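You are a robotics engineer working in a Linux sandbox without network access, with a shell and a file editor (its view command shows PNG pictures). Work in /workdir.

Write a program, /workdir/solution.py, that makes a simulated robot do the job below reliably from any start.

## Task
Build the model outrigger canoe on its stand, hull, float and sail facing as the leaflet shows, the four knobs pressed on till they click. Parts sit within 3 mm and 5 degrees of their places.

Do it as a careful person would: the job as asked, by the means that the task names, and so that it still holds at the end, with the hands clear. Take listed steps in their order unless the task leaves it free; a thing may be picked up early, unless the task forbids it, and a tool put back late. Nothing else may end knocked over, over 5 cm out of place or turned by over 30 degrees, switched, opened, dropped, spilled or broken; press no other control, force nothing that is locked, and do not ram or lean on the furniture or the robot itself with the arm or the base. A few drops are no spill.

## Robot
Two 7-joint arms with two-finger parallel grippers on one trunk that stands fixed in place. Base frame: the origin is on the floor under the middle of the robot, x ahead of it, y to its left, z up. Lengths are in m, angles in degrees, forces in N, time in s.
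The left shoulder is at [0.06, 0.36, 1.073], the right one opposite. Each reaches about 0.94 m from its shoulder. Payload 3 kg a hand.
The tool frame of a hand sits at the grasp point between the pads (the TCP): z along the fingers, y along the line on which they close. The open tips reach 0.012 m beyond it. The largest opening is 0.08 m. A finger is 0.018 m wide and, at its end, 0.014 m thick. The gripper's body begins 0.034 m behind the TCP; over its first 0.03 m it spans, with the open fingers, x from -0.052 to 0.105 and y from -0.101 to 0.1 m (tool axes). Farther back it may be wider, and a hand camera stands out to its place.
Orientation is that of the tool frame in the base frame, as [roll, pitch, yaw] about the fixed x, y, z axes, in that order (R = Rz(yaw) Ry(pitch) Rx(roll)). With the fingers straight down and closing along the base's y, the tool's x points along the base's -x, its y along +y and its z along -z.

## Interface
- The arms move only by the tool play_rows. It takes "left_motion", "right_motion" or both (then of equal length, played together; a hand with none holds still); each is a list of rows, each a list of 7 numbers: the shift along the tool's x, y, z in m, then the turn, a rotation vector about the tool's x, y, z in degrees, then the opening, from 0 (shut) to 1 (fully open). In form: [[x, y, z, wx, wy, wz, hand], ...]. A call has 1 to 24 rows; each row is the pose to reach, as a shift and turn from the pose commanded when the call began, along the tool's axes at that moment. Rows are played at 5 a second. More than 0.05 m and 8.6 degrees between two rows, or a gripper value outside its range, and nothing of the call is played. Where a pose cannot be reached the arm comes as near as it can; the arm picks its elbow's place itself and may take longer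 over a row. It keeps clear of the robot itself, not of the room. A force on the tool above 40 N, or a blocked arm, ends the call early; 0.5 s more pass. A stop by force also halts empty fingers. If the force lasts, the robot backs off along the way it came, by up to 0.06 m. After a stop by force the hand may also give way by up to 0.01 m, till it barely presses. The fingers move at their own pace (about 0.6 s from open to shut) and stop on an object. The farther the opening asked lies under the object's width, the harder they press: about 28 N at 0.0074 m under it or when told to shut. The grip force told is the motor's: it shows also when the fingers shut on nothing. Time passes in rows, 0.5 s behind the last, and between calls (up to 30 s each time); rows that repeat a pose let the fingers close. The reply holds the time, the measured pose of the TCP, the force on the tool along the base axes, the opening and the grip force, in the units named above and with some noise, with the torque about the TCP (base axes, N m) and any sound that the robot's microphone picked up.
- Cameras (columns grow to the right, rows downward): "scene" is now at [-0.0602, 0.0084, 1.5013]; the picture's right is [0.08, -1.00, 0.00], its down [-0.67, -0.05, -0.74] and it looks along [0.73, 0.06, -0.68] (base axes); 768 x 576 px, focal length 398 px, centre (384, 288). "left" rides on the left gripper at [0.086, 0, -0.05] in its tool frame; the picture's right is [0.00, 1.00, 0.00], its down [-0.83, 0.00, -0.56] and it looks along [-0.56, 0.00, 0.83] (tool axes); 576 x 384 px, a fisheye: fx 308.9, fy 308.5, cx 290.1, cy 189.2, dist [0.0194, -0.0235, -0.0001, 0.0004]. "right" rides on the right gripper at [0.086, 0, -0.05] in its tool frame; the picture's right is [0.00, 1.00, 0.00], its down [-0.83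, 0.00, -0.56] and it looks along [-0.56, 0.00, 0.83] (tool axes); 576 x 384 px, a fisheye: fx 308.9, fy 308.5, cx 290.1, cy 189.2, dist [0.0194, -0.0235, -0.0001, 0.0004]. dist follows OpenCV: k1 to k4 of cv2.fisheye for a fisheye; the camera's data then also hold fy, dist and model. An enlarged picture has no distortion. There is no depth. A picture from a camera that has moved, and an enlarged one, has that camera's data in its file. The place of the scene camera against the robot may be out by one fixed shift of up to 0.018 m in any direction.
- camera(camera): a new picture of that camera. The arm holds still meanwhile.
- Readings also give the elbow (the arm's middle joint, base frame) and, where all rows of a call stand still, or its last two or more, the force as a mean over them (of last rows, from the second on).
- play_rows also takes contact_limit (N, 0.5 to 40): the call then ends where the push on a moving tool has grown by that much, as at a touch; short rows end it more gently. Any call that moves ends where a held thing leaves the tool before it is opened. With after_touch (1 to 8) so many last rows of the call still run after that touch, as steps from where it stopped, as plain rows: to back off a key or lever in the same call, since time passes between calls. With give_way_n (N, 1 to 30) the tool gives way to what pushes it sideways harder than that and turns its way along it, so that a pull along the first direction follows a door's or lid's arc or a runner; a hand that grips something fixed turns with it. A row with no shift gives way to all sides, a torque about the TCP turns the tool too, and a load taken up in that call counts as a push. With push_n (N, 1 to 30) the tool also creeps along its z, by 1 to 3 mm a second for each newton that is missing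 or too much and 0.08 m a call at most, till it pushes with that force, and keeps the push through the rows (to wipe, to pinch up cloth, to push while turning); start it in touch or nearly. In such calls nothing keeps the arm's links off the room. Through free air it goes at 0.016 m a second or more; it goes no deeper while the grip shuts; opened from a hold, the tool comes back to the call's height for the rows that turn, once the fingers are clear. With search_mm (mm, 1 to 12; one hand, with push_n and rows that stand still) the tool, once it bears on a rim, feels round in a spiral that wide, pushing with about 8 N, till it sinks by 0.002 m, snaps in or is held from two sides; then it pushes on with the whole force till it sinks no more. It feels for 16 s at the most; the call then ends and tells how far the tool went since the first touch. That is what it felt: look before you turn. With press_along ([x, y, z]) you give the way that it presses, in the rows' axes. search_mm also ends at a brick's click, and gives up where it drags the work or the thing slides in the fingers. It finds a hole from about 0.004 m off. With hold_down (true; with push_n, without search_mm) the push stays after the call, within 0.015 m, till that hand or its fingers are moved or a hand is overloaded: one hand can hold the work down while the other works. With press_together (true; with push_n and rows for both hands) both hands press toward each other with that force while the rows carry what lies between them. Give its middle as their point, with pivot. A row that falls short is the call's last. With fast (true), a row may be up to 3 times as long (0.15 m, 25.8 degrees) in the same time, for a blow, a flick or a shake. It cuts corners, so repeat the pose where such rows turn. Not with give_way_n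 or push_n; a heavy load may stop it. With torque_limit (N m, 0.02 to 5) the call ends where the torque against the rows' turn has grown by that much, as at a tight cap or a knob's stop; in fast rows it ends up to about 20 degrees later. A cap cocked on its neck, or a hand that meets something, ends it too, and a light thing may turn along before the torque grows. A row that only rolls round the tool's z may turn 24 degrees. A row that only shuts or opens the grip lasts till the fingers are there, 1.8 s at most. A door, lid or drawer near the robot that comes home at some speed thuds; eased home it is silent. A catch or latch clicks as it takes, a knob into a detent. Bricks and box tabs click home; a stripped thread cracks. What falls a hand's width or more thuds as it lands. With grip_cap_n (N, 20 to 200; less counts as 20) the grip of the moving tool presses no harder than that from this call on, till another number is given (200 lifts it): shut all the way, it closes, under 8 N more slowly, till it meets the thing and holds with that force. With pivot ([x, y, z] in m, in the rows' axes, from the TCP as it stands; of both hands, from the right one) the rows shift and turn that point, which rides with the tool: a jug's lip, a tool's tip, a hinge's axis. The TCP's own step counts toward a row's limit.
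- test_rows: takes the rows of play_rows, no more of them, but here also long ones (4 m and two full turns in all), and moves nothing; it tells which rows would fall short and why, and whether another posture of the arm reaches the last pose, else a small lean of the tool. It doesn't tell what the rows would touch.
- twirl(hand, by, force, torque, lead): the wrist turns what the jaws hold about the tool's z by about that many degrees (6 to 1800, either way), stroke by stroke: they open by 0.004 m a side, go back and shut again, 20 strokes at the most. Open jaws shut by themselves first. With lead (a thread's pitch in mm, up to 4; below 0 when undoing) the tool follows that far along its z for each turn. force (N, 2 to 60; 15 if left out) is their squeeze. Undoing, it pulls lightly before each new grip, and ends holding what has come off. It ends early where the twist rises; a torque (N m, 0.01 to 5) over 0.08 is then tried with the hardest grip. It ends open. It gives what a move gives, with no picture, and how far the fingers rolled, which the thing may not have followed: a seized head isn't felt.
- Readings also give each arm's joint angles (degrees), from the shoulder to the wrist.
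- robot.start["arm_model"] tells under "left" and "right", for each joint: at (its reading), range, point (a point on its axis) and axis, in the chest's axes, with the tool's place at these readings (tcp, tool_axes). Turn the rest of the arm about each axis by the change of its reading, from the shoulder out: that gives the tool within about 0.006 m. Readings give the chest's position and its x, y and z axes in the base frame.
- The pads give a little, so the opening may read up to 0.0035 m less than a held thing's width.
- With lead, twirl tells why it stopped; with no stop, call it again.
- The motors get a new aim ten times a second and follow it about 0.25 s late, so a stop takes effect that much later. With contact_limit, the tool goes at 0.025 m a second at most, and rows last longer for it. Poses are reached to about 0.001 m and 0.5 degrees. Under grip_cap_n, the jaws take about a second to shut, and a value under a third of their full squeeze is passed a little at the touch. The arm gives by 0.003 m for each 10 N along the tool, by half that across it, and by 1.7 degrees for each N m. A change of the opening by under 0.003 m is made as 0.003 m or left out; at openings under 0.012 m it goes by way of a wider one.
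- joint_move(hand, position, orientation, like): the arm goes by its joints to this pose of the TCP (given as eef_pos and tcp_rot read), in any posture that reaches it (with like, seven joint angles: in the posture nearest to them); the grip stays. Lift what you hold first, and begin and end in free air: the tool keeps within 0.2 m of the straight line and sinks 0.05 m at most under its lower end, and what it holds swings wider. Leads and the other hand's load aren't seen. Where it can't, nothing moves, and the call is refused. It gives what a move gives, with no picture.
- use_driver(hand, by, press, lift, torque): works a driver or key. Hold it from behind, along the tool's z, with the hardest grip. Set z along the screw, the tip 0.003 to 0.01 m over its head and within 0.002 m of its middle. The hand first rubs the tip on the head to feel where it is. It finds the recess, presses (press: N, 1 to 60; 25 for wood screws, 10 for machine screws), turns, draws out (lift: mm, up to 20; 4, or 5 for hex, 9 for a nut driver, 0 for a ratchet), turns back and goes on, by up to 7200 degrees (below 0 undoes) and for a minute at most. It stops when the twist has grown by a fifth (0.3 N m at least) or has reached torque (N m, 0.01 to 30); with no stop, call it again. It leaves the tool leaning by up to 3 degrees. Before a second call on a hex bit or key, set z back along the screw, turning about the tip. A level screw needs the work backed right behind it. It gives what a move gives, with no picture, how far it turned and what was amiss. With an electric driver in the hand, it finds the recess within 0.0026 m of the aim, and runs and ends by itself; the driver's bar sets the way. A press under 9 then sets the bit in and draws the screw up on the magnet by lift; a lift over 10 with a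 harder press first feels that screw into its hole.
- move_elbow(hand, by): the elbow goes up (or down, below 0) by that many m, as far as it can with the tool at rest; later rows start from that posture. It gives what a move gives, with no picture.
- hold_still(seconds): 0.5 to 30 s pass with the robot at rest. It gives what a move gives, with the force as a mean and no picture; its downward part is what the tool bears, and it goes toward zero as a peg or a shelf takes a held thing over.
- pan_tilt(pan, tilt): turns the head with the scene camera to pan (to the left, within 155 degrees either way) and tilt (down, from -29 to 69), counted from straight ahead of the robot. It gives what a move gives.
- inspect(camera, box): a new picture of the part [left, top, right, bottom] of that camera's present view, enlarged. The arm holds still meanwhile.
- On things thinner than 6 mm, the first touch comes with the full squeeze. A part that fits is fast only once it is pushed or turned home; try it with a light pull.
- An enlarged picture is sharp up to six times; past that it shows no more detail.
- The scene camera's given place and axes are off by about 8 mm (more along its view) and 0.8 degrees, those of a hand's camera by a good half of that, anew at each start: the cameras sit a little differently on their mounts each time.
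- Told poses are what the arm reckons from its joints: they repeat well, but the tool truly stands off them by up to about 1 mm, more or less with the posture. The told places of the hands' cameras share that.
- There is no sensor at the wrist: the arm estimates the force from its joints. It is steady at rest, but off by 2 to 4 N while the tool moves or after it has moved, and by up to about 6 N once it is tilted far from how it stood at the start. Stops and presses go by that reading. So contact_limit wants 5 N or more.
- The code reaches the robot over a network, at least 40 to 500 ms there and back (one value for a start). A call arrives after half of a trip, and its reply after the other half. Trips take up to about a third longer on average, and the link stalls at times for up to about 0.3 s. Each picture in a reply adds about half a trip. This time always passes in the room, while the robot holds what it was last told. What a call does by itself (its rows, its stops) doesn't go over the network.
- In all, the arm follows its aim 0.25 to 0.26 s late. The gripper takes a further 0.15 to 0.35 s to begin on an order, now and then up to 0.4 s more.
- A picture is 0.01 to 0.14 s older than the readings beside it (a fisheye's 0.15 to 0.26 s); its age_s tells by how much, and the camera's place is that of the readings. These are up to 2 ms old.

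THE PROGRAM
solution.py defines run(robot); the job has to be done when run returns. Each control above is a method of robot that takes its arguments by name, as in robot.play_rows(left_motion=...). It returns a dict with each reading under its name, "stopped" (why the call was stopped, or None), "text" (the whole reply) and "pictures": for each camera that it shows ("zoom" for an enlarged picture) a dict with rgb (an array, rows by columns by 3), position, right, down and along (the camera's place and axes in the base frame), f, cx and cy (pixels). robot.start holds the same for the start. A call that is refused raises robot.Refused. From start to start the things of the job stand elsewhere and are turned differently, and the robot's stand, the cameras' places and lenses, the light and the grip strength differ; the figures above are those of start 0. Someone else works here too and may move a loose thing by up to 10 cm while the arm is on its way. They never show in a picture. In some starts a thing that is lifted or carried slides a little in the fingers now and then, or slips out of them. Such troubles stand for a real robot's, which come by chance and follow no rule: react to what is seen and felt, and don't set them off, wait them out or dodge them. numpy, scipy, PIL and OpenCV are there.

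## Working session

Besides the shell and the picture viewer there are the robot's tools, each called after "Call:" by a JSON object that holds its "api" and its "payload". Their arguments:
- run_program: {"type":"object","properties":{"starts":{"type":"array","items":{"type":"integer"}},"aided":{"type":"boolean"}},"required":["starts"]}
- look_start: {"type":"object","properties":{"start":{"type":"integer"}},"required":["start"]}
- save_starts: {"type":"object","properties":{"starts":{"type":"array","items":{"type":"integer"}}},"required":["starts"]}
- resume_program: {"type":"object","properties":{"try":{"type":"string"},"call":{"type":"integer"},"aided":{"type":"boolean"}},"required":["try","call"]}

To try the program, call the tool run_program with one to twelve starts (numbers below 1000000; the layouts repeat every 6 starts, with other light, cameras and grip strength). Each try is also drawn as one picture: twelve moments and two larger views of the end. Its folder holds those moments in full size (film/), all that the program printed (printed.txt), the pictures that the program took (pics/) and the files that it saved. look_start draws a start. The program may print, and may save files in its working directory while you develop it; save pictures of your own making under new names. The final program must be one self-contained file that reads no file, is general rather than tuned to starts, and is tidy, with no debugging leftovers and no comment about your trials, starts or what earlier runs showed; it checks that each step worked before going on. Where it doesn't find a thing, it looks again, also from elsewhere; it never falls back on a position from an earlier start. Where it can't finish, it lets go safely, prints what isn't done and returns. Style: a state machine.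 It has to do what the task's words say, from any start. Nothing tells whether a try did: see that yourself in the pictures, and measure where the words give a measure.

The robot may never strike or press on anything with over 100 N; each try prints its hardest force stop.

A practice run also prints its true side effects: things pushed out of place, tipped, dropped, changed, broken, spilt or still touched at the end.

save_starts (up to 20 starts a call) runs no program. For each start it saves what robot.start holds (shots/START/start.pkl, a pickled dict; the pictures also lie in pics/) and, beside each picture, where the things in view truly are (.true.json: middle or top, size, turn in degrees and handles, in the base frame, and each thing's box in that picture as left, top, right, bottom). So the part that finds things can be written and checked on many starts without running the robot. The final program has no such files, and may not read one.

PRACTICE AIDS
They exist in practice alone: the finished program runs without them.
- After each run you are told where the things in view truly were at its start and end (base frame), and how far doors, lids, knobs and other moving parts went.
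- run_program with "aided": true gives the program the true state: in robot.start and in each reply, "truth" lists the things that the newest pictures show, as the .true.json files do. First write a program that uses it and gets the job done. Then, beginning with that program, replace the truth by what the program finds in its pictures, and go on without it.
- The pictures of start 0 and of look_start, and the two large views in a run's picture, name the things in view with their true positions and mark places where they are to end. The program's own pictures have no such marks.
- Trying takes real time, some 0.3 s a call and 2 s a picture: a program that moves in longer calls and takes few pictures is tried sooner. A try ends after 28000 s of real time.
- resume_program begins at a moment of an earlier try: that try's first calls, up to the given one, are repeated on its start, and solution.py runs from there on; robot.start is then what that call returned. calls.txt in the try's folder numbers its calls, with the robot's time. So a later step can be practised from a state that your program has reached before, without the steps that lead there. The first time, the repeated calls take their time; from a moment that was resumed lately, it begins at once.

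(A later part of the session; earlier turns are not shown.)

```bash
cd /workdir; cat src/50_arms.py src/60_room.py
```

```text
# ---------------------------------------------------------------- the arms

FINGERS_DOWN = np.diag([-1.0, 1.0, -1.0])
FULL_OPENING = 0.08


class Trouble(Exception):
    """Something didn't go as planned; the state machine decides what follows."""


class Bumped(Trouble):
    pass


class Dropped(Trouble):
    pass


class Lost(Trouble):
    pass


def tool_pose(position, yaw=0.0, tilt=0.0):
    """Fingers down. At yaw 0 the camera is on the robot's side and looks ahead; a tilt lifts the camera."""
    return frame(position, turn('z', yaw) @ FINGERS_DOWN @ turn('y', tilt))


def heading(poses):
    """The turn of a tool about the vertical, in radians."""
    upright = poses[..., :3, :3] @ FINGERS_DOWN
    return np.arctan2(upright[..., 1, 0] - upright[..., 0, 1], upright[..., 0, 0] + upright[..., 1, 1])


class Arm:
    """Kinematics of one arm, for many postures at once."""

    def __init__(self, start, side):
        model, chest = start['arm_model'][side], frame(start['chest position'], np.array(start['chest axes']).T)
        self.home, self.limits = np.radians(model['at']), np.radians(model['range'])
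        self.limits[3, 0] = max(self.limits[3, 0], 28 * DEG)
        self.points, self.axes = carry(chest, model['point']), unit(np.array(model['axis']) @ chest[:3, :3].T)
        self.tool = chest @ frame(model['tcp'], Rotation.from_matrix(np.array(model['tool_axes']).T).as_matrix())

    def forward(self, joints):
        """Tool poses, and a point on each joint's axis with its direction."""
        poses, points, axes = np.tile(np.eye(4), (len(joints), 1, 1)), [], []
        for point, axis, angles in zip(self.points, self.axes, (joints - self.home).T):
            points.append(poses[:, :3, :3] @ point + poses[:, :3, 3])
            axes.append(poses[:, :3, :3] @ axis)
            poses[:, :3, :3] = poses[:, :3, :3] @ Rotation.from_rotvec(np.outer(angles, axis)).as_matrix()
            poses[:, :3, 3] = points[-1] - poses[:, :3, :3] @ point
        return poses @ self.tool, np.stack(points, 1), np.stack(axes, 1)

    def bearing(self, poses):
        reach = poses[..., :2, 3] - self.points[0, :2]
        return np.arctan2(reach[..., 1], reach[..., 0])

    def twist(self, poses):
        """The turn of the tool against the arm's plane, within the range of the last joint."""
        offset = heading(self.tool) - self.bearing(self.tool)
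        middle = offset + np.sign(self.axes[6, 2]) * (self.limits[6].mean() - self.home[6])
        return middle + (heading(poses) - self.bearing(poses) - middle + np.pi) % (2 * np.pi) - np.pi

    def solve(self, poses):
        """Joint angles with the elbow up, and whether they reach the poses with room to spare."""
        joints = np.tile([0, 0.3, 0, 1.7, 0, self.home[5], 0.0], (len(poses), 1))
        joints[:, 0] = self.bearing(poses) * np.sign(self.axes[0, 2])
        joints[:, 6] = self.home[6] + np.sign(self.axes[6, 2]) * (self.twist(poses) - self.twist(self.tool))
        for _ in range(25):
            reached, points, axes = self.forward(joints)
            error = np.c_[poses[:, :3, 3] - reached[:, :3, 3],
                          0.3 * rotvec(poses[:, :3, :3] @ reached[:, :3, :3].transpose(0, 2, 1))]
            slopes = np.concatenate([np.cross(axes, reached[:, None, :3, 3] - points), 0.3 * axes], 2)
            slopes[:, 2] = 0
            step = slopes @ np.linalg.solve(slopes.transpose(0, 2, 1) @ slopes + 1e-4 * np.eye(6), error[..., None])
            step = step[..., 0] / np.maximum(1, np.abs(step).max(1) / 0.4)
            joints = np.clip(joints + step, self.limits[:, 0] + 4 * DEG, self.limits[:, 1] - 4 * DEG)
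        return joints, np.linalg.norm(error, axis=1) < 0.3 * MM

    def balls(self, joints):
        """Centres of balls that stand for the forearm and the wrist."""
        tools, points, axes = self.forward(joints)
        elbow, wrist = points[:, 3], points[:, 5]
        balls = [elbow + share * (wrist - elbow) for share in (0.2, 0.4, 0.6, 0.8)]
        balls += [wrist + side * 0.06 * axes[:, 5] for side in (-1, 0, 1)]
        return np.stack(balls + [tools[:, :3, 3] - back * tools[:, :3, 2] for back in (0.16, 0.23)], 1)

    def line(self, start, end, stride=0.03):
        """Poses on the straight way to the end, turning the way round that the wrist allows."""
        yaws = [self.twist(pose) + self.bearing(pose) for pose in (start, end)]
        leans = [frame(pose[:3, 3], turn('z', -yaw / DEG) @ pose[:3, :3]) for pose, yaw in zip((start, end), yaws)]
        distance, angle = apart(*leans)
        count = int(max(distance / stride, (angle + abs(yaws[1] - yaws[0]) / DEG) / 7.5)) + 1
        poses = []
        for share in np.arange(1, count + 1) / count:
            lean = between(*leans, share)
            poses.append(frame(lean[:3, 3], turn('z', np.interp(share, (0, 1), yaws) / DEG) @ lean[:3, :3]))
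        return poses


class Hand:
    """One arm with its gripper and camera."""

    def __init__(self, robot, side, readings):
        self.robot, self.side, self.readings = robot, side, readings
        self.arm, self.mount = Arm(robot.start, side), CAMERA_MOUNT
        self.lens = robot.start['pictures'][side]
        self.opening, self.load = min(self.width, FULL_OPENING), None

    @property
    def pose(self):
        rotation = Rotation.from_euler('xyz', self.readings[self.side + '_tcp_rot'], degrees=True)
        return frame(self.readings[self.side + '_eef_pos'], rotation.as_matrix())

    @property
    def width(self):
        return self.readings[self.side + '_grip_width']

    @property
    def joints(self):
        return np.radians(self.readings[self.side + '_joint angles'])

    @property
    def force(self):
        return np.array(self.readings[self.side + '_ft_force'])

    def call(self, name, **arguments):
        try:
            reply = getattr(self.robot, name)(**arguments)
        except self.robot.Refused as refusal:
            raise Trouble(f'{name} was refused: {refusal}')
        self.readings.update(reply)
        if self.load:
            self.load.thing.pose = self.pose @ self.load.in_tool
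        return reply

    def play(self, poses, **options):
        """One call of rows through the poses; it returns the reply."""
        back = inverse(self.pose)
        rows = [[*map(float, difference(back @ pose, np.eye(4)) * [1, 1, 1, 1 / DEG, 1 / DEG, 1 / DEG]),
                 float(self.opening / FULL_OPENING)] for pose in poses]
        reply = self.call('play_rows', **{self.side + '_motion': rows}, **options)
        if self.load and self.width < self.load.width - 5 * MM:
            raise Dropped(f'the {self.load.thing.kind} left the {self.side} hand')
        return reply

    def move(self, *waypoints, stride=0.03):
        """Go through the waypoints in free air."""
        poses = [self.pose]
        for waypoint in waypoints:
            if not np.allclose(waypoint, poses[-1]):
                poses += self.arm.line(poses[-1], waypoint, stride)
        for first in range(1, len(poses), 20):
            rows = poses[first:first + 20]
            lead_in = self.arm.line(self.pose, rows[0], stride + 2 * MM)[:-1][:2]
            stopped = self.play(lead_in + rows)['stopped']
            if stopped or apart(self.pose, rows[-1])[0] > 0.012:
                raise Bumped(f'the {self.side} arm was stopped: {stopped or "it fell short"}')

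    def grip(self, opening):
        self.opening = float(np.clip(opening, 0, FULL_OPENING))
        self.play([self.pose] * 2)

    def look(self, points, margin=0.08):
        """An enlarged picture of the hand's camera that takes in the points."""
        local = carry(inverse(self.pose @ self.mount), points)
        slopes = np.clip(local[:, :2] / np.maximum(local[:, 2:], 0.01), (-1.0, -1.3), (1.0, 0.75))
        middle = np.clip((slopes.min(0) + slopes.max(0)) / 2, -0.6, 0.6)
        half = max(np.abs(slopes - middle).max() + margin, 0.2)
        ends = middle + [[-half, 0], [half, 0]]
        radius = np.linalg.norm(ends, axis=1, keepdims=True) + 1e-9
        (left, v0), (right, v1) = self.lens['f'] * ends * np.arctan(radius) / radius + (self.lens['cx'], self.lens['cy'])
        rows, columns = self.lens['rgb'].shape[:2]
        row = np.clip((v0 + v1) / 2, 10, rows - 10)
        box = [max(left, 0), row - 10, min(right, columns), row + 10]
        picture = self.call('inspect', camera=self.side, box=[int(round(edge)) for edge in box])['pictures']['zoom']
        return View(picture, self.pose @ self.mount, [(gripper_cover(self.width), self.pose)])

    def calibrate(self):
        """Find how the camera sits on its mount, from the edges of the fingers at two openings."""
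        sightings, spread = [], spread_of(4, 0.35, lever=-CAMERA_MOUNT[:3, 3])
        for opening in (FULL_OPENING, 0.02):
            self.grip(opening)
            shape = finger_edges(self.width)
            view = self.look(carry(self.pose, shape.lines[:, :3]), margin=0.15)
            view.pose, view.covers = CAMERA_MOUNT, []
            sightings.append((view, shape))
        fits = [refine(sightings, locate(*sighting, np.eye(4), spread, []).pose, np.eye(4), spread, [])
                for sighting in sightings]
        fit = max(fits, key=lambda fit: fit.quality)
        if fit.quality < 0.65:
            raise Trouble(f'the {self.side} camera does not show the fingers clearly')
        self.mount = inverse(fit.pose) @ CAMERA_MOUNT


# -------------------------------------------- the leaflet, the room and plans

@dataclass(eq=False)
class Step:
    """A part's place on its base, and how far it slides into that place."""
    name: str
    kind: str
    base: str
    place: tuple
    depth: float

    @property
    def joint(self):
        """The point of the part that has to meet its place first."""
        return np.array([-26 * MM * (self.kind == 'cover'), 0, 0])

    def goal(self, bases, twist=0.0):
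        x, y, z, yaw = self.place
        pose = bases[self.base] @ flat(x * MM, y * MM, z * MM, yaw)
        if self.kind == 'boom':
            near, far = (carry(bases[kind], np.array([x, 0, z]) * MM) for kind in ('float', 'hull'))
            along = unit(far - near)
            across = unit(np.cross(pose[:3, 2], along))
            pose = frame((near + far) / 2, np.c_[along, across, np.cross(along, across)])
        return pose @ flat(0, 0, 0, twist)


ENDS = (('bow', 1), ('stern', -1))
STEPS = [Step('hull', 'hull', 'stand', (0, HULL_Y, PLATE, 0), 6.5 * MM),
         Step('float', 'float', 'stand', (0, FLOAT_Y, PLATE, 0), 6.5 * MM),
         *(Step(f'{end} cover', 'cover', 'hull', (side * (PEG_X + 26), 0, DECK, 90 - 90 * side), 11 * MM)
           for end, side in ENDS),
         *(Step(f'{end} seat', 'seat', 'hull', (side * SEAT_X, 0, DECK - 10.5, 0), 10.5 * MM) for end, side in ENDS),
         *(Step(f'{end} boom', 'boom', 'hull', (side * PIN_X, -48, DECK, 90), 18 * MM) for end, side in ENDS),
         *(Step(f'{end} knob of the {base}', 'knob', base, (side * PIN_X, 0, DECK + 10, 0), 8 * MM)
           for base in ('hull', 'float') for end, side in ENDS),
         Step('sail', 'sail', 'hull', (STEP_X, 0, DECK - 25, 0), 25 * MM)]
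KIT = dict(stand=1, hull=1, leaflet=1, holder=1, sail=1, float=1, cover=2, seat=2, boom=2, knob=4)
TWISTS = dict(seat=(0, 180), boom=(0, 180), knob=range(0, 360, 30))

# Where the tool point goes in a part's frame (mm), the tool's yaw there, the width it grips and how poor that is.
GRIPS = dict(
    stand=[((0, FLOAT_Y, 29.3), yaw, 33, 0) for yaw in (0, 180)],
    hull=[((x, 0, 38), yaw, 48, abs(x) / 10) for x in (0, -15, 15) for yaw in (0, 180)],
    float=[((x, 0, 24), yaw, 24, abs(x) / 30) for x in (0, -15, 15, 28, -78, -88) for yaw in (0, 180)],
    cover=[((40, 0, 34), 0, 8, 0), ((40, 0, 34), 180, 8, 4), ((-39, 0, 13.5), 0, 41, 3), ((-39, 0, 13.5), 180, 41, 3)],
    seat=[((0, 0, 24), yaw, 48, 0) for yaw in (0, 180)] + [((0, 0, 20), yaw, 22, 2) for yaw in (90, 270)],
    boom=[((x, 0, 13.5), yaw, 14, abs(x) / 25) for x in range(-60, 61, 12) for yaw in (0, 180)],
    knob=[((0, 0, 13.5), yaw, 16, 0) for yaw in range(0, 360, 30)],
    sail=[((0, 0, 216), yaw, 12, 0) for yaw in range(0, 360, 30)])
TILTS = (0, 8, -8, 16, -16, 24, -24, 32, 40)
SPARE_TO_GRIP, SPARE_TO_RELEASE = 12 * MM, 7 * MM


def grip_in_part(point, yaw, tilt):
    """A tilted tool keeps the fingertips' lowest corner as high as an upright one does."""
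    pose = tool_pose(np.array(point) * MM, yaw, tilt)
    rise = 12 * (np.cos(tilt * DEG) - 1) + 9 * abs(np.sin(tilt * DEG))
    return shifted(pose, np.r_[-6 * pose[:2, 2], rise] * MM)


def gripper_boxes(opening):
    """Rows of (low corner, high corner, room to leave) in the tool frame."""
    gap = opening / MM / 2
    boxes = [(-25, -102, -46, 25, 102, -34, 3), (-32, -102, -100, 32, 102, -45, 3), (-53, -19, -90, -25, 19, -43, 3),
             (68, -17, -80, 106, 17, -39, 3), (25, -17, -100, 70, 17, -52, 3), (-48, -48, -160, 48, 48, -100, 5)]
    for side in (-1, 1):
        for x, near, far, low, high, room in ((9, 0, 14.5, -6, 12, 0.7), (10.5, 8, 22, -15, -6, 1), (12, 3, 27, -34, -15, 2)):
            y = sorted((side * (gap + near), side * (gap + far)))
            boxes.append((-x, y[0], low, x, y[1], high, room))
    return np.array(boxes) * MM


@dataclass(eq=False)
class Thing:
    kind: str
    pose: np.ndarray
    step: Step = None

    @property
    def shape(self):
        return SHAPES[self.kind]

    @property
    def middle(self):
        return carry(self.pose, self.shape.middle)

    @property
    def corners(self):
        return carry(self.pose, self.shape.corners)

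    @property
    def cloud(self):
        return carry(self.pose, self.shape.cloud)


@dataclass
class Load:
    thing: Thing
    in_tool: np.ndarray
    width: float


@dataclass
class Plan:
    """Which hand takes a thing how, and which of the offered goals it serves."""
    hand: Hand
    grip: np.ndarray
    width: float
    goal: int
    cost: float


class Room:
    """The table with the things on it, and the room that they leave for the arms."""

    def __init__(self):
        self.things = []
        self.height, self.front, self.right, self.left = 0.74, None, -np.inf, None

    def all(self, kind):
        return [thing for thing in self.things if thing.kind == kind]

    def the(self, kind):
        if not self.all(kind):
            raise Lost(f'the {kind} is not in sight')
        return self.all(kind)[0]

    def others(self, *things):
        return [thing for thing in self.things if thing not in things]

    def scene(self, *but):
        return [(thing.shape, thing.pose) for thing in self.others(*but)]

    def shift(self, thing, pose):
        """Give a thing a new pose; what is built on it goes along."""
        change = pose @ inverse(thing.pose)
        for other in self.others(thing):
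            if other.step and (other.step.base == thing.kind or thing.kind == 'stand'):
                other.pose = change @ other.pose
        thing.pose = pose

    def room_for(self, poses, boxes, points):
        """Per pose: the distance of these boxes from the table, the wall and the points, less the room to leave."""
        corners = np.stack([boxes[:, index] for index in itertools.product((0, 3), (1, 4), (2, 5))], 1)
        rooms = []
        for pose in poses:
            placed = carry(pose, corners)
            low, high = placed.min((0, 1)) - 0.02, placed.max((0, 1)) + 0.02
            local = carry(inverse(pose), points[np.all((points > low) & (points < high), 1)])[:, None]
            gaps = np.maximum(np.maximum(boxes[:, :3] - local, local - boxes[:, 3:6]), 0)
            distance = np.minimum(np.sqrt(np.einsum('pbi,pbi->pb', gaps, gaps).min(0, initial=0.02 ** 2)),
                                  np.minimum(placed[..., 2].min(1) - self.height, low[1] - self.right))
            rooms.append(distance - boxes[:, 6])
        return np.array(rooms)

    def arm_fits(self, hand, poses, points):
        joints, reached = hand.arm.solve(np.array(poses))
        tall = points[points[:, 2] > self.height + 0.06]
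        if not reached.all() or not len(tall):
            return reached.all()
        return cKDTree(tall).query(hand.arm.balls(joints), distance_upper_bound=0.1)[0].min() > 0.068

    def approach(self, hand, pose, opening, points, height):
        """What it costs to come straight down on this pose; None where the arm can't."""
        poses = [raised(pose, rise) for rise in np.linspace(0, height, 4)]
        room = self.room_for(poses, gripper_boxes(opening), points)
        if room.min() < 0 or not self.arm_fits(hand, poses, points):
            return None
        return 2 * max(0, 1 - room[:, :6].min() / (8 * MM))

    def plan(self, hands, thing, goals, around=None, around_goal=None, depth=0.0):
        """The best way to take a thing and bring it to one of the goals (None: just to take it)."""
        around = self.things if around is None else around
        here = np.concatenate([other.cloud for other in around])
        there = np.concatenate([other.cloud for other in around_goal or around if other is not thing])
        grips = [(grip_in_part(point, yaw, tilt), width * MM, cost + abs(tilt) / 10)
                 for point, yaw, width, cost in GRIPS[thing.kind] for tilt in TILTS]
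        options, tools = [], np.array([grip[0] for grip in grips])
        for hand in hands:
            picks, can_pick = hand.arm.solve(thing.pose @ tools)
            usable = np.flatnonzero(can_pick)
            for number, goal in enumerate(goals if len(usable) else []):
                places, can_place = hand.arm.solve((thing.pose if goal is None else goal) @ tools[usable])
                strain = (np.abs(picks[usable, 6]) + np.abs(places[:, 6])) / 4 + (places[:, 3] < 45 * DEG)
                options += [(grips[index][2] + extra, hand, index, number)
                            for index, extra in zip(usable[can_place], strain[can_place])]
        best, taking = None, {}
        for cost, hand, index, number in sorted(options, key=lambda option: option[0]):
            if best and cost >= best.cost:
                break
            grip, width, _ = grips[index]
            if (hand, index) not in taking:
                taking[hand, index] = self.approach(hand, thing.pose @ grip, width + SPARE_TO_GRIP, here, 0.045)
            extras = [taking[hand, index]]
            if extras[0] is not None and goals[number] is not None:
                extras.append(self.approach(hand, goals[number] @ grip, width + SPARE_TO_RELEASE, there, depth + 0.03))
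            if None not in extras and (best is None or cost + sum(extras) < best.cost):
                best = Plan(hand, grip, width, number, cost + sum(extras))
        return best

    def route(self, hand, target):
        """Waypoints to the target: up, across where there is room, and down."""
        load, boxes = hand.load, gripper_boxes(max(hand.width, hand.opening))
        points = np.concatenate([np.zeros((0, 3))] + [thing.cloud for thing in self.others(load and load.thing)])

        def free(way, margin):
            poses = way[:1] + [pose for a, b in zip(way, way[1:]) for pose in hand.arm.line(a, b, 0.02)]
            if self.room_for(poses, boxes, points).min() < margin:
                return False
            if load and margin > 0:
                box = np.r_[load.thing.shape.low, load.thing.shape.high, 0][None]
                if self.room_for(np.array(poses) @ load.in_tool, box, points).min() < margin:
                    return False
            return self.arm_fits(hand, poses[1:], points)

        def exits(end):
            ways = []
            for rise in (0, 0.02, 0.05, 0.09, 0.14, 0.2, 0.27):
                top = raised(end, rise)
                if rise and not free([raised(end, 0.01), top], -2 * MM):
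                    break
                backs = [shifted(top, (-pull, 0, pull / 2)) for pull in (0.08, 0.2) if top[0, 3] - pull > 0.4]
                ways += [way for way in [[top, top]] + [[top, back] for back in backs] if free(way, 0.008)]
            return ways

        def cost(way):
            places = np.array([pose[:3, 3] for pose in [hand.pose] + way])
            low = np.maximum(0, self.height + 0.14 - places[2:4, 2]).sum()
            return np.linalg.norm(np.diff(places, axis=0), axis=1).sum() + 15 * low * apart(way[1], way[2])[0]

        ways = [out + back[::-1] + [target] for out, back in itertools.product(exits(hand.pose), exits(target))]
        for margin in (0.015, 0.008):
            for way in sorted(ways, key=cost):
                if free(way[1:3], margin):
                    return way
        raise Trouble(f'there is no free way for the {hand.side} hand')
```

```bash
cd /workdir; cat src/70_sight.py src/80_job.py
```

```text
# ------------------------------------------------------------ finding things

ROUGH = dict(stand=(5, 2), hull=(5, 2), float=(6, 2), leaflet=(12, 3), sail=(4, 4))


def sight(view, thing, spread, scene):
    fit = locate(view, thing.shape, thing.pose, spread, scene)
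    fit.colour = colour_match(view, thing.shape, fit.pose, scene)
    return fit


def convincing(fit):
    return fit.quality > 0.5 and fit.colour > 0.4 and fit.quality + fit.colour > 1.2


def on_table(kind, mm=None, degrees=None):
    """How far a thing that stands on the table may be off after a rough look."""
    mm, degrees = ROUGH.get(kind, (4, 5)) if mm is None else (mm, degrees)
    lean = 1.5 if kind == 'sail' else 0.3
    return spread_of([mm, mm, 1.5], [lean, lean, degrees])


def search(room, view, kind):
    """The best match in the view for one more thing of this kind, or None."""
    shape, scene = SHAPES[kind], room.scene()
    taken = cKDTree(np.concatenate([[(9, 9, 9)]] + [thing.cloud for thing in room.things]))

    def allowed(poses):
        middles = poses[:, :3, :3] @ shape.middle + poses[:, :3, 3]
        usable = (middles[:, 0] > room.front) & (middles[:, 1] > room.right) & (middles[:, 1] < room.left)
        if kind == 'leaflet':
            return usable & (poses[:, 0, 1] > 0.8) & (middles[:, 0] < 1.12)
        if room.all('leaflet'):
            local = carry(inverse(room.the('leaflet').pose), middles)
            usable &= (local[:, 1] < -0.1) | (np.abs(local[:, 0]) > 0.22)
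        return usable & (middles[:, 0] < 1.08) & (taken.query(middles, distance_upper_bound=0.02)[0] > 0.012)

    if kind == 'sail':
        poses = [holder.pose @ flat(0, 0, 7.5 * MM, yaw) for holder in room.all('holder') for yaw in (0, 90, 180, 270)]
    else:
        poses = spot(view, shape, [flat(0, 0, room.height)], scene, allowed)
    if kind in ('stand', 'hull'):
        poses += [pose @ flat(0, 0, 0, 180) for pose in poses[:1]]
    spread = on_table(kind) if kind == 'sail' else on_table(kind, 3 + 30 * shape.radius, 5)
    fits = [sight(view, Thing(kind, pose), spread, scene) for pose in poses]
    fits = [fit for fit in fits if convincing(fit) or (kind == 'leaflet' and fit.colour > 0.4)]
    return max(fits, key=merit, default=None)


def merit(fit):
    return fit.quality + fit.colour + 0.1 * np.log(fit.points + 1)


def measure_table(room, views):
    """The edges of the table top. The wall stands at its right edge."""
    points = []
    for view in views:
        top = view.colours['table'] & (view.silhouette(view.covers) == 0)
        top = cv2.morphologyEx(top.astype(np.uint8), cv2.MORPH_OPEN, np.ones((9, 9)))
        _, labels, sizes, _ = cv2.connectedComponentsWithStats(top)
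        if len(sizes) < 2:
            raise Lost('the table is not in sight')
        pixels = np.argwhere(labels == 1 + sizes[1:, cv2.CC_STAT_AREA].argmax())[::5, ::-1]
        points.append(view.onto_height(pixels, room.height))
    points = np.concatenate(points)
    points = points[points[:, 0] < 1.0]
    room.front, room.right = np.percentile(points[:, :2], 0.2, axis=0)
    room.left = np.percentile(points[:, 1], 99.8)


# --------------------------------------------------------- the state machine

REST = dict(left=(0.42, 0.42, 1.05), right=(0.42, -0.33, 1.05))
LOOKOUTS = [dict(left=(0.55, 0.29, 1.12), right=(0.53, -0.16, 1.13)),
            dict(left=(0.66, 0.42, 1.1), right=(0.62, -0.02, 1.12)),
            dict(left=(0.62, 0.12, 1.1), right=(0.6, -0.34, 1.12))]
HALVES = dict(left=(-0.12, 0.62), right=(-0.52, 0.25))
HOVER, ENTRY = 2.5 * MM, 4 * MM
TIGHT = ('cover', 'seat', 'sail')
PROBES = [(0, 0), (1, 0), (-1, 0), (0, 0), (0, 1), (0, -1), (2, 0), (-2, 0), (1, 1), (-1, -1), (1, -1), (-1, 1)]


def say(*words):
    print(*words, flush=True)


class Job:
    """Each state is a method that returns the next state."""

    def __init__(self, robot):
        readings = dict(robot.start)
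        self.hands = {side: Hand(robot, side, readings) for side in ('left', 'right')}
        self.room = Room()
        self.stand_home = self.work_place = None
        self.hand = self.thing = self.step = self.plan = None
        self.probe = 0

    def run(self):
        state = self.calibrate
        while state:
            try:
                state = state()
            except Trouble as trouble:
                say('trouble:', trouble)
                state = None

    # ---- helpers

    def travel(self, hand, target):
        hand.move(*self.room.route(hand, target), stride=0.02 if hand.load else 0.04)

    def rest(self, hand):
        if not hand.load and apart(hand.pose, tool_pose(REST[hand.side]))[0] > 0.02:
            self.travel(hand, tool_pose(REST[hand.side]))

    def other(self, hand):
        return self.hands['left' if hand.side == 'right' else 'right']

    def find(self, view, thing, spread):
        """Update a thing's pose from the view; it has to be about where it is expected."""
        rest = self.room.height + {'stand': PLATE * MM, None: 0}.get(thing.step and thing.step.base, np.nan)
        if thing.kind != 'sail' and np.isfinite(rest):
            self.room.shift(thing, flat(*thing.pose[:2, 3], rest, yaw_of(thing.pose)))
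        fit = sight(view, thing, spread, self.room.scene(thing))
        if fit.quality < 0.5 or (fit.colour < 0.1 and thing.kind != 'stand' and not thing.step):
            raise Lost(f'the {thing.kind} is not where it was')
        self.room.shift(thing, fit.pose)
        return fit

    def bases(self):
        return {kind: self.room.the(kind).pose for kind in ('stand', 'hull', 'float')}

    def goal(self):
        return self.step.goal(self.bases(), TWISTS.get(self.step.kind, (0,))[self.plan.goal])

    def canoe(self, stand, steps):
        """The canoe as it will be after these steps, on a stand at this pose."""
        bases = dict(stand=stand)
        for step in STEPS[:2]:
            bases[step.kind] = step.goal(bases)
        return [Thing('stand', stand)] + [Thing(step.kind, step.goal(bases), step) for step in steps]

    def grasp(self, thing, make_plan):
        """Look at the thing from close by and grip it; the plan is made anew for the pose that is seen."""
        plan = make_plan()
        for _ in range(3):
            hand = plan.hand
            self.rest(self.other(hand))
            hand.opening = plan.width + SPARE_TO_GRIP
            self.travel(hand, raised(thing.pose @ plan.grip, 0.045))
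            self.find(hand.look(thing.corners, 0.15), thing, on_table(thing.kind))
            plan = make_plan()
            distance, angle = apart(raised(thing.pose @ plan.grip, 0.045), hand.pose)
            if plan.hand is hand and distance < 0.02 and angle < 20:
                break
        else:
            raise Trouble(f'no grip on the {thing.kind} holds up at a closer look')
        hand.opening = plan.width + SPARE_TO_GRIP
        hand.move(raised(thing.pose @ plan.grip, 0.025))
        self.find(hand.look(thing.corners, 0.12), thing, on_table(thing.kind, 1, 1))
        hand.move(raised(thing.pose @ plan.grip, 0.012), stride=0.012)
        hand.move(thing.pose @ plan.grip, stride=0.006)
        seen = inverse(hand.pose) @ thing.pose
        hand.grip(0)
        if abs(hand.width - plan.width + 1 * MM) > 2.5 * MM:
            raise Lost(f'the fingers shut on {hand.width / MM:.0f} mm, not on the {thing.kind}')
        in_tool = inverse(plan.grip)
        in_tool[[0, 2], 3] = seen[[0, 2], 3]
        hand.load = Load(thing, in_tool, hand.width)
        return plan

    def release(self, hand):
        hand.load, width = None, hand.width
        hand.grip(width + SPARE_TO_RELEASE + MM)

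    def find_load(self, view, hand, slack=1.0):
        """Update how the load lies in the fingers: it slides along the pads and swings between them."""
        thing, axes = hand.load.thing, hand.pose[:3, :3]
        lever = thing.pose[:3, 3] - hand.pose[:3, 3]
        fits = []
        for mm, degrees in (((slack, 0.4, slack), (0.6, 1.5 * slack, 1)), ((5, 0.7, 5), (2, 10, 3))):
            fits.append(sight(view, thing, spread_of(mm, degrees, axes, lever), self.room.scene(thing)))
            if fits[0].quality > 0.7:
                break
        fit = max(fits, key=lambda fit: fit.quality + fit.colour)
        if not convincing(fit):
            raise Lost(f'the {thing.kind} is not seen in the fingers')
        thing.pose, hand.load.in_tool = fit.pose, inverse(hand.pose) @ fit.pose

    def look_at_joint(self, mm, lean=0.25):
        """Update the poses of the load and of its base from one picture."""
        hand, step = self.hand, self.step
        around = np.array(list(itertools.product((-1, 1), repeat=3))) * (0.09, 0.09, 0)
        joint = carry(self.goal(), step.joint)
        view = hand.look(np.r_[self.thing.corners, joint + around])
        self.find_load(view, hand)
        for kind in {'boom': ('hull', 'float'), 'hull': ()}.get(step.kind, (step.base,)):
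            give = 0.15 if kind == 'stand' else lean
            self.find(view, self.room.the(kind), spread_of([mm, mm, 0.4 + give], [give, give, mm / 2]))

    def miss(self):
        """How far the load's joint is off its place, along the axes of the room."""
        goal = self.goal()
        return carry(self.thing.pose, self.step.joint) - carry(goal, self.step.joint)

    def hop(self, shift):
        """Shift the load by a little hop, for the arm is most exact at the end of a move straight down."""
        target = shifted(self.hand.pose, shift)
        self.hand.play([raised(target, rise * MM) for rise in (4, 6, 6, 4, 2, 0)])

    def sink(self, drop, **options):
        poses = self.hand.arm.line(self.hand.pose, raised(self.hand.pose, -drop), 2 * MM)
        return self.hand.play(poses, **options)

    # ---- states

    def calibrate(self):
        for side, hand in self.hands.items():
            hand.move(tool_pose(LOOKOUTS[0][side]), stride=0.04)
            hand.calibrate()
        return self.survey

    def survey(self):
        """Find all things, from further lookouts where some are missing."""
        room = self.room
        for lookout in LOOKOUTS:
            views = []
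            for side, hand in self.hands.items():
                hand.opening = 0.0
                self.travel(hand, tool_pose(lookout[side], tilt=-18))
                hand.grip(0)
                views.append(hand.look([(x, y, room.height) for x in (0.5, 1.0) for y in HALVES[side]], 0))
            if room.front is None:
                measure_table(room, views)
            for kind, count in KIT.items():
                while len(room.all(kind)) < count:
                    fits = [fit for fit in (search(room, view, kind) for view in views) if fit]
                    if not fits:
                        break
                    room.things.append(Thing(kind, max(fits, key=merit).pose))
            if len(room.things) == sum(KIT.values()):
                break
        if self.stand_home is None:
            self.stand_home = room.the('stand').pose
        return self.choose

    def choose(self):
        done = [thing.step for thing in self.room.things]
        self.step = next((step for step in STEPS if step not in done), None)
        if self.step is None:
            return self.return_stand
        return self.make_room if self.work_place is None else self.pick

    def make_room(self):
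        """The far cradle is out of reach, so the stand is to come near; what is in its way is set aside."""
        room = self.room
        self.work_place = flat(room.front + 0.1, 0.06, room.height, -92)
        return self.pick

    def pick(self):
        room, step = self.room, self.step
        hands, around_goal = list(self.hands.values()), None
        if step.kind == 'hull' and apart(room.the('stand').pose, self.work_place)[0] > 0.03:
            hands, bases = [self.hands['right']], dict(stand=self.work_place)
            around_goal = room.others(room.the('stand')) + [Thing('stand', self.work_place)]
        else:
            bases = self.bases()
        goals = [step.goal(bases, twist) for twist in TWISTS.get(step.kind, (0,))]

        def make_plan():
            plan = room.plan(hands, self.thing, goals, None, around_goal, step.depth)
            if plan is None:
                raise Trouble(f'no grip serves the {step.name}')
            return plan

        loose = [thing for thing in room.all(step.kind) if not thing.step]
        plans = [(room.plan(hands, thing, goals, None, around_goal, step.depth), thing) for thing in loose]
        plans = [(plan.cost, index) for index, (plan, _) in enumerate(plans) if plan]
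        if not plans:
            raise Trouble(f'no grip serves the {step.name}')
        self.thing = loose[min(plans)[1]]
        self.plan = self.grasp(self.thing, make_plan)
        self.hand = self.plan.hand
        self.hand.move(raised(self.hand.pose, 0.04 if step.kind == 'sail' else 0.02), stride=0.008)
        self.find_load(self.hand.look(self.thing.corners, 0.2), self.hand)
        return self.draw_stand if around_goal else self.bring

    def draw_stand(self):
        """While one hand holds the hull aside, the other slides the stand to where the hull lay."""
        room, hand, stand = self.room, self.other(self.hand), self.room.the('stand')
        aside = flat(room.front + 0.08, -0.3, room.height + 0.035, -90)
        self.travel(self.hand, aside @ inverse(self.hand.load.in_tool))

        def make_plan():
            plan = room.plan([hand], stand, [self.work_place])
            if plan is None:
                raise Trouble('no grip serves the stand')
            return plan

        self.grasp(stand, make_plan)
        target = self.work_place @ inverse(hand.load.in_tool)
        hand.move(raised(target, hand.pose[2, 3] - target[2, 3]), stride=0.01)
        self.release(hand)
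        hand.move(raised(hand.pose, 0.1))
        self.find(hand.look(stand.corners), stand, on_table('stand'))
        self.rest(hand)
        return self.bring

    def bring(self):
        hand, step = self.hand, self.step
        if step.kind == 'hull':
            stand, sightings = self.room.the('stand'), []
            for side in (-0.17, 0.08):
                self.travel(hand, self.goal() @ flat(0.02, side, 0.09) @ inverse(hand.load.in_tool))
                sightings.append(self.find(hand.look(stand.corners), stand, spread_of([2, 2, 0.5], [0.15, 0.15, 1])))
            stand.pose = between(sightings[0].pose, sightings[1].pose, 0.5)
        self.travel(hand, raised(self.goal(), step.depth + 0.02) @ inverse(hand.load.in_tool))
        self.look_at_joint(2.5)
        self.probe = 0
        return self.align

    def align(self):
        hand, height = self.hand, self.step.depth + HOVER
        for _ in range(3):
            hand.move(raised(self.goal(), height + 3 * MM) @ inverse(hand.load.in_tool), stride=0.006)
            self.look_at_joint(0.8)
            distance, angle = apart(self.thing.pose, raised(self.goal(), height + 3 * MM))
            say('  apart', distance / MM, angle)
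            if distance < 2 * MM and angle < 0.7:
                break
        play = (0.4 if self.step.kind in TIGHT else 1) * MM
        aim = turn('z', heading(hand.pose) / DEG) @ np.r_[np.array(PROBES[self.probe]) * play, height]
        for gain in (1, 0.8, 0.6, 0.6, 0.6, 0.6, 0.6, 0.6):
            self.hop((aim - self.miss()) * (gain, gain, 1))
            say('  miss', (self.miss() - aim) / MM)
            if np.linalg.norm((self.miss() - aim)[:2]) < 0.6 * play:
                break
        return self.enter

    def enter(self):
        self.sink(self.miss()[2] - (self.step.depth - ENTRY) * (self.step.base != 'stand'))
        say('  sunk', self.miss() / MM)
        self.look_at_joint(0.8, 1.5)
        say('  entered', self.miss() / MM, self.hand.force, lean_of(self.room.the(self.step.base).pose))
        if self.miss()[2] < self.step.depth - 2.8 * MM:
            return self.seat
        self.hand.move(raised(self.hand.pose, 0.008), stride=0.004)
        self.probe += 1
        if self.probe == len(PROBES):
            raise Trouble(f'the {self.step.name} does not go in')
        self.look_at_joint(1.5)
        return self.align

    def seat(self):
        hand = self.hand
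        if self.step.kind == 'knob':
            say(self.sink(self.miss()[2] + 0.003)['text'])
            for _ in range(3):
                self.look_at_joint(0.8, 1.5)
                say('  pressed', self.miss() / MM, hand.force, lean_of(self.room.the(self.step.base).pose))
                say(self.sink(0.002)['text'][-200:])
        else:
            self.sink(self.miss()[2] - 0.5 * MM)
        self.look_at_joint(0.8, 1.5)
        say('  seated', self.miss() / MM, hand.force, lean_of(self.room.the(self.step.base).pose))
        self.release(hand)
        hand.move(raised(hand.pose, 0.04), stride=0.01)
        return self.check

    def check(self):
        thing = self.thing
        thing.pose, thing.step = self.goal(), self.step
        view = self.hand.look(thing.corners, 0.3)
        self.find(view, self.room.the(self.step.base), on_table('hull', 1, 0.5))
        thing.pose = self.goal()
        self.find(view, thing, spread_of([1, 1, 2], [1, 1, 1]))
        miss = difference(thing.pose, self.goal())
        say(self.step.name, 'sits', miss[:3] / MM, miss[3:] / DEG)
        return self.choose

    def return_stand(self):
        for hand in self.hands.values():
            self.rest(hand)
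        return None


def run(robot):
    Job(robot).run()
```

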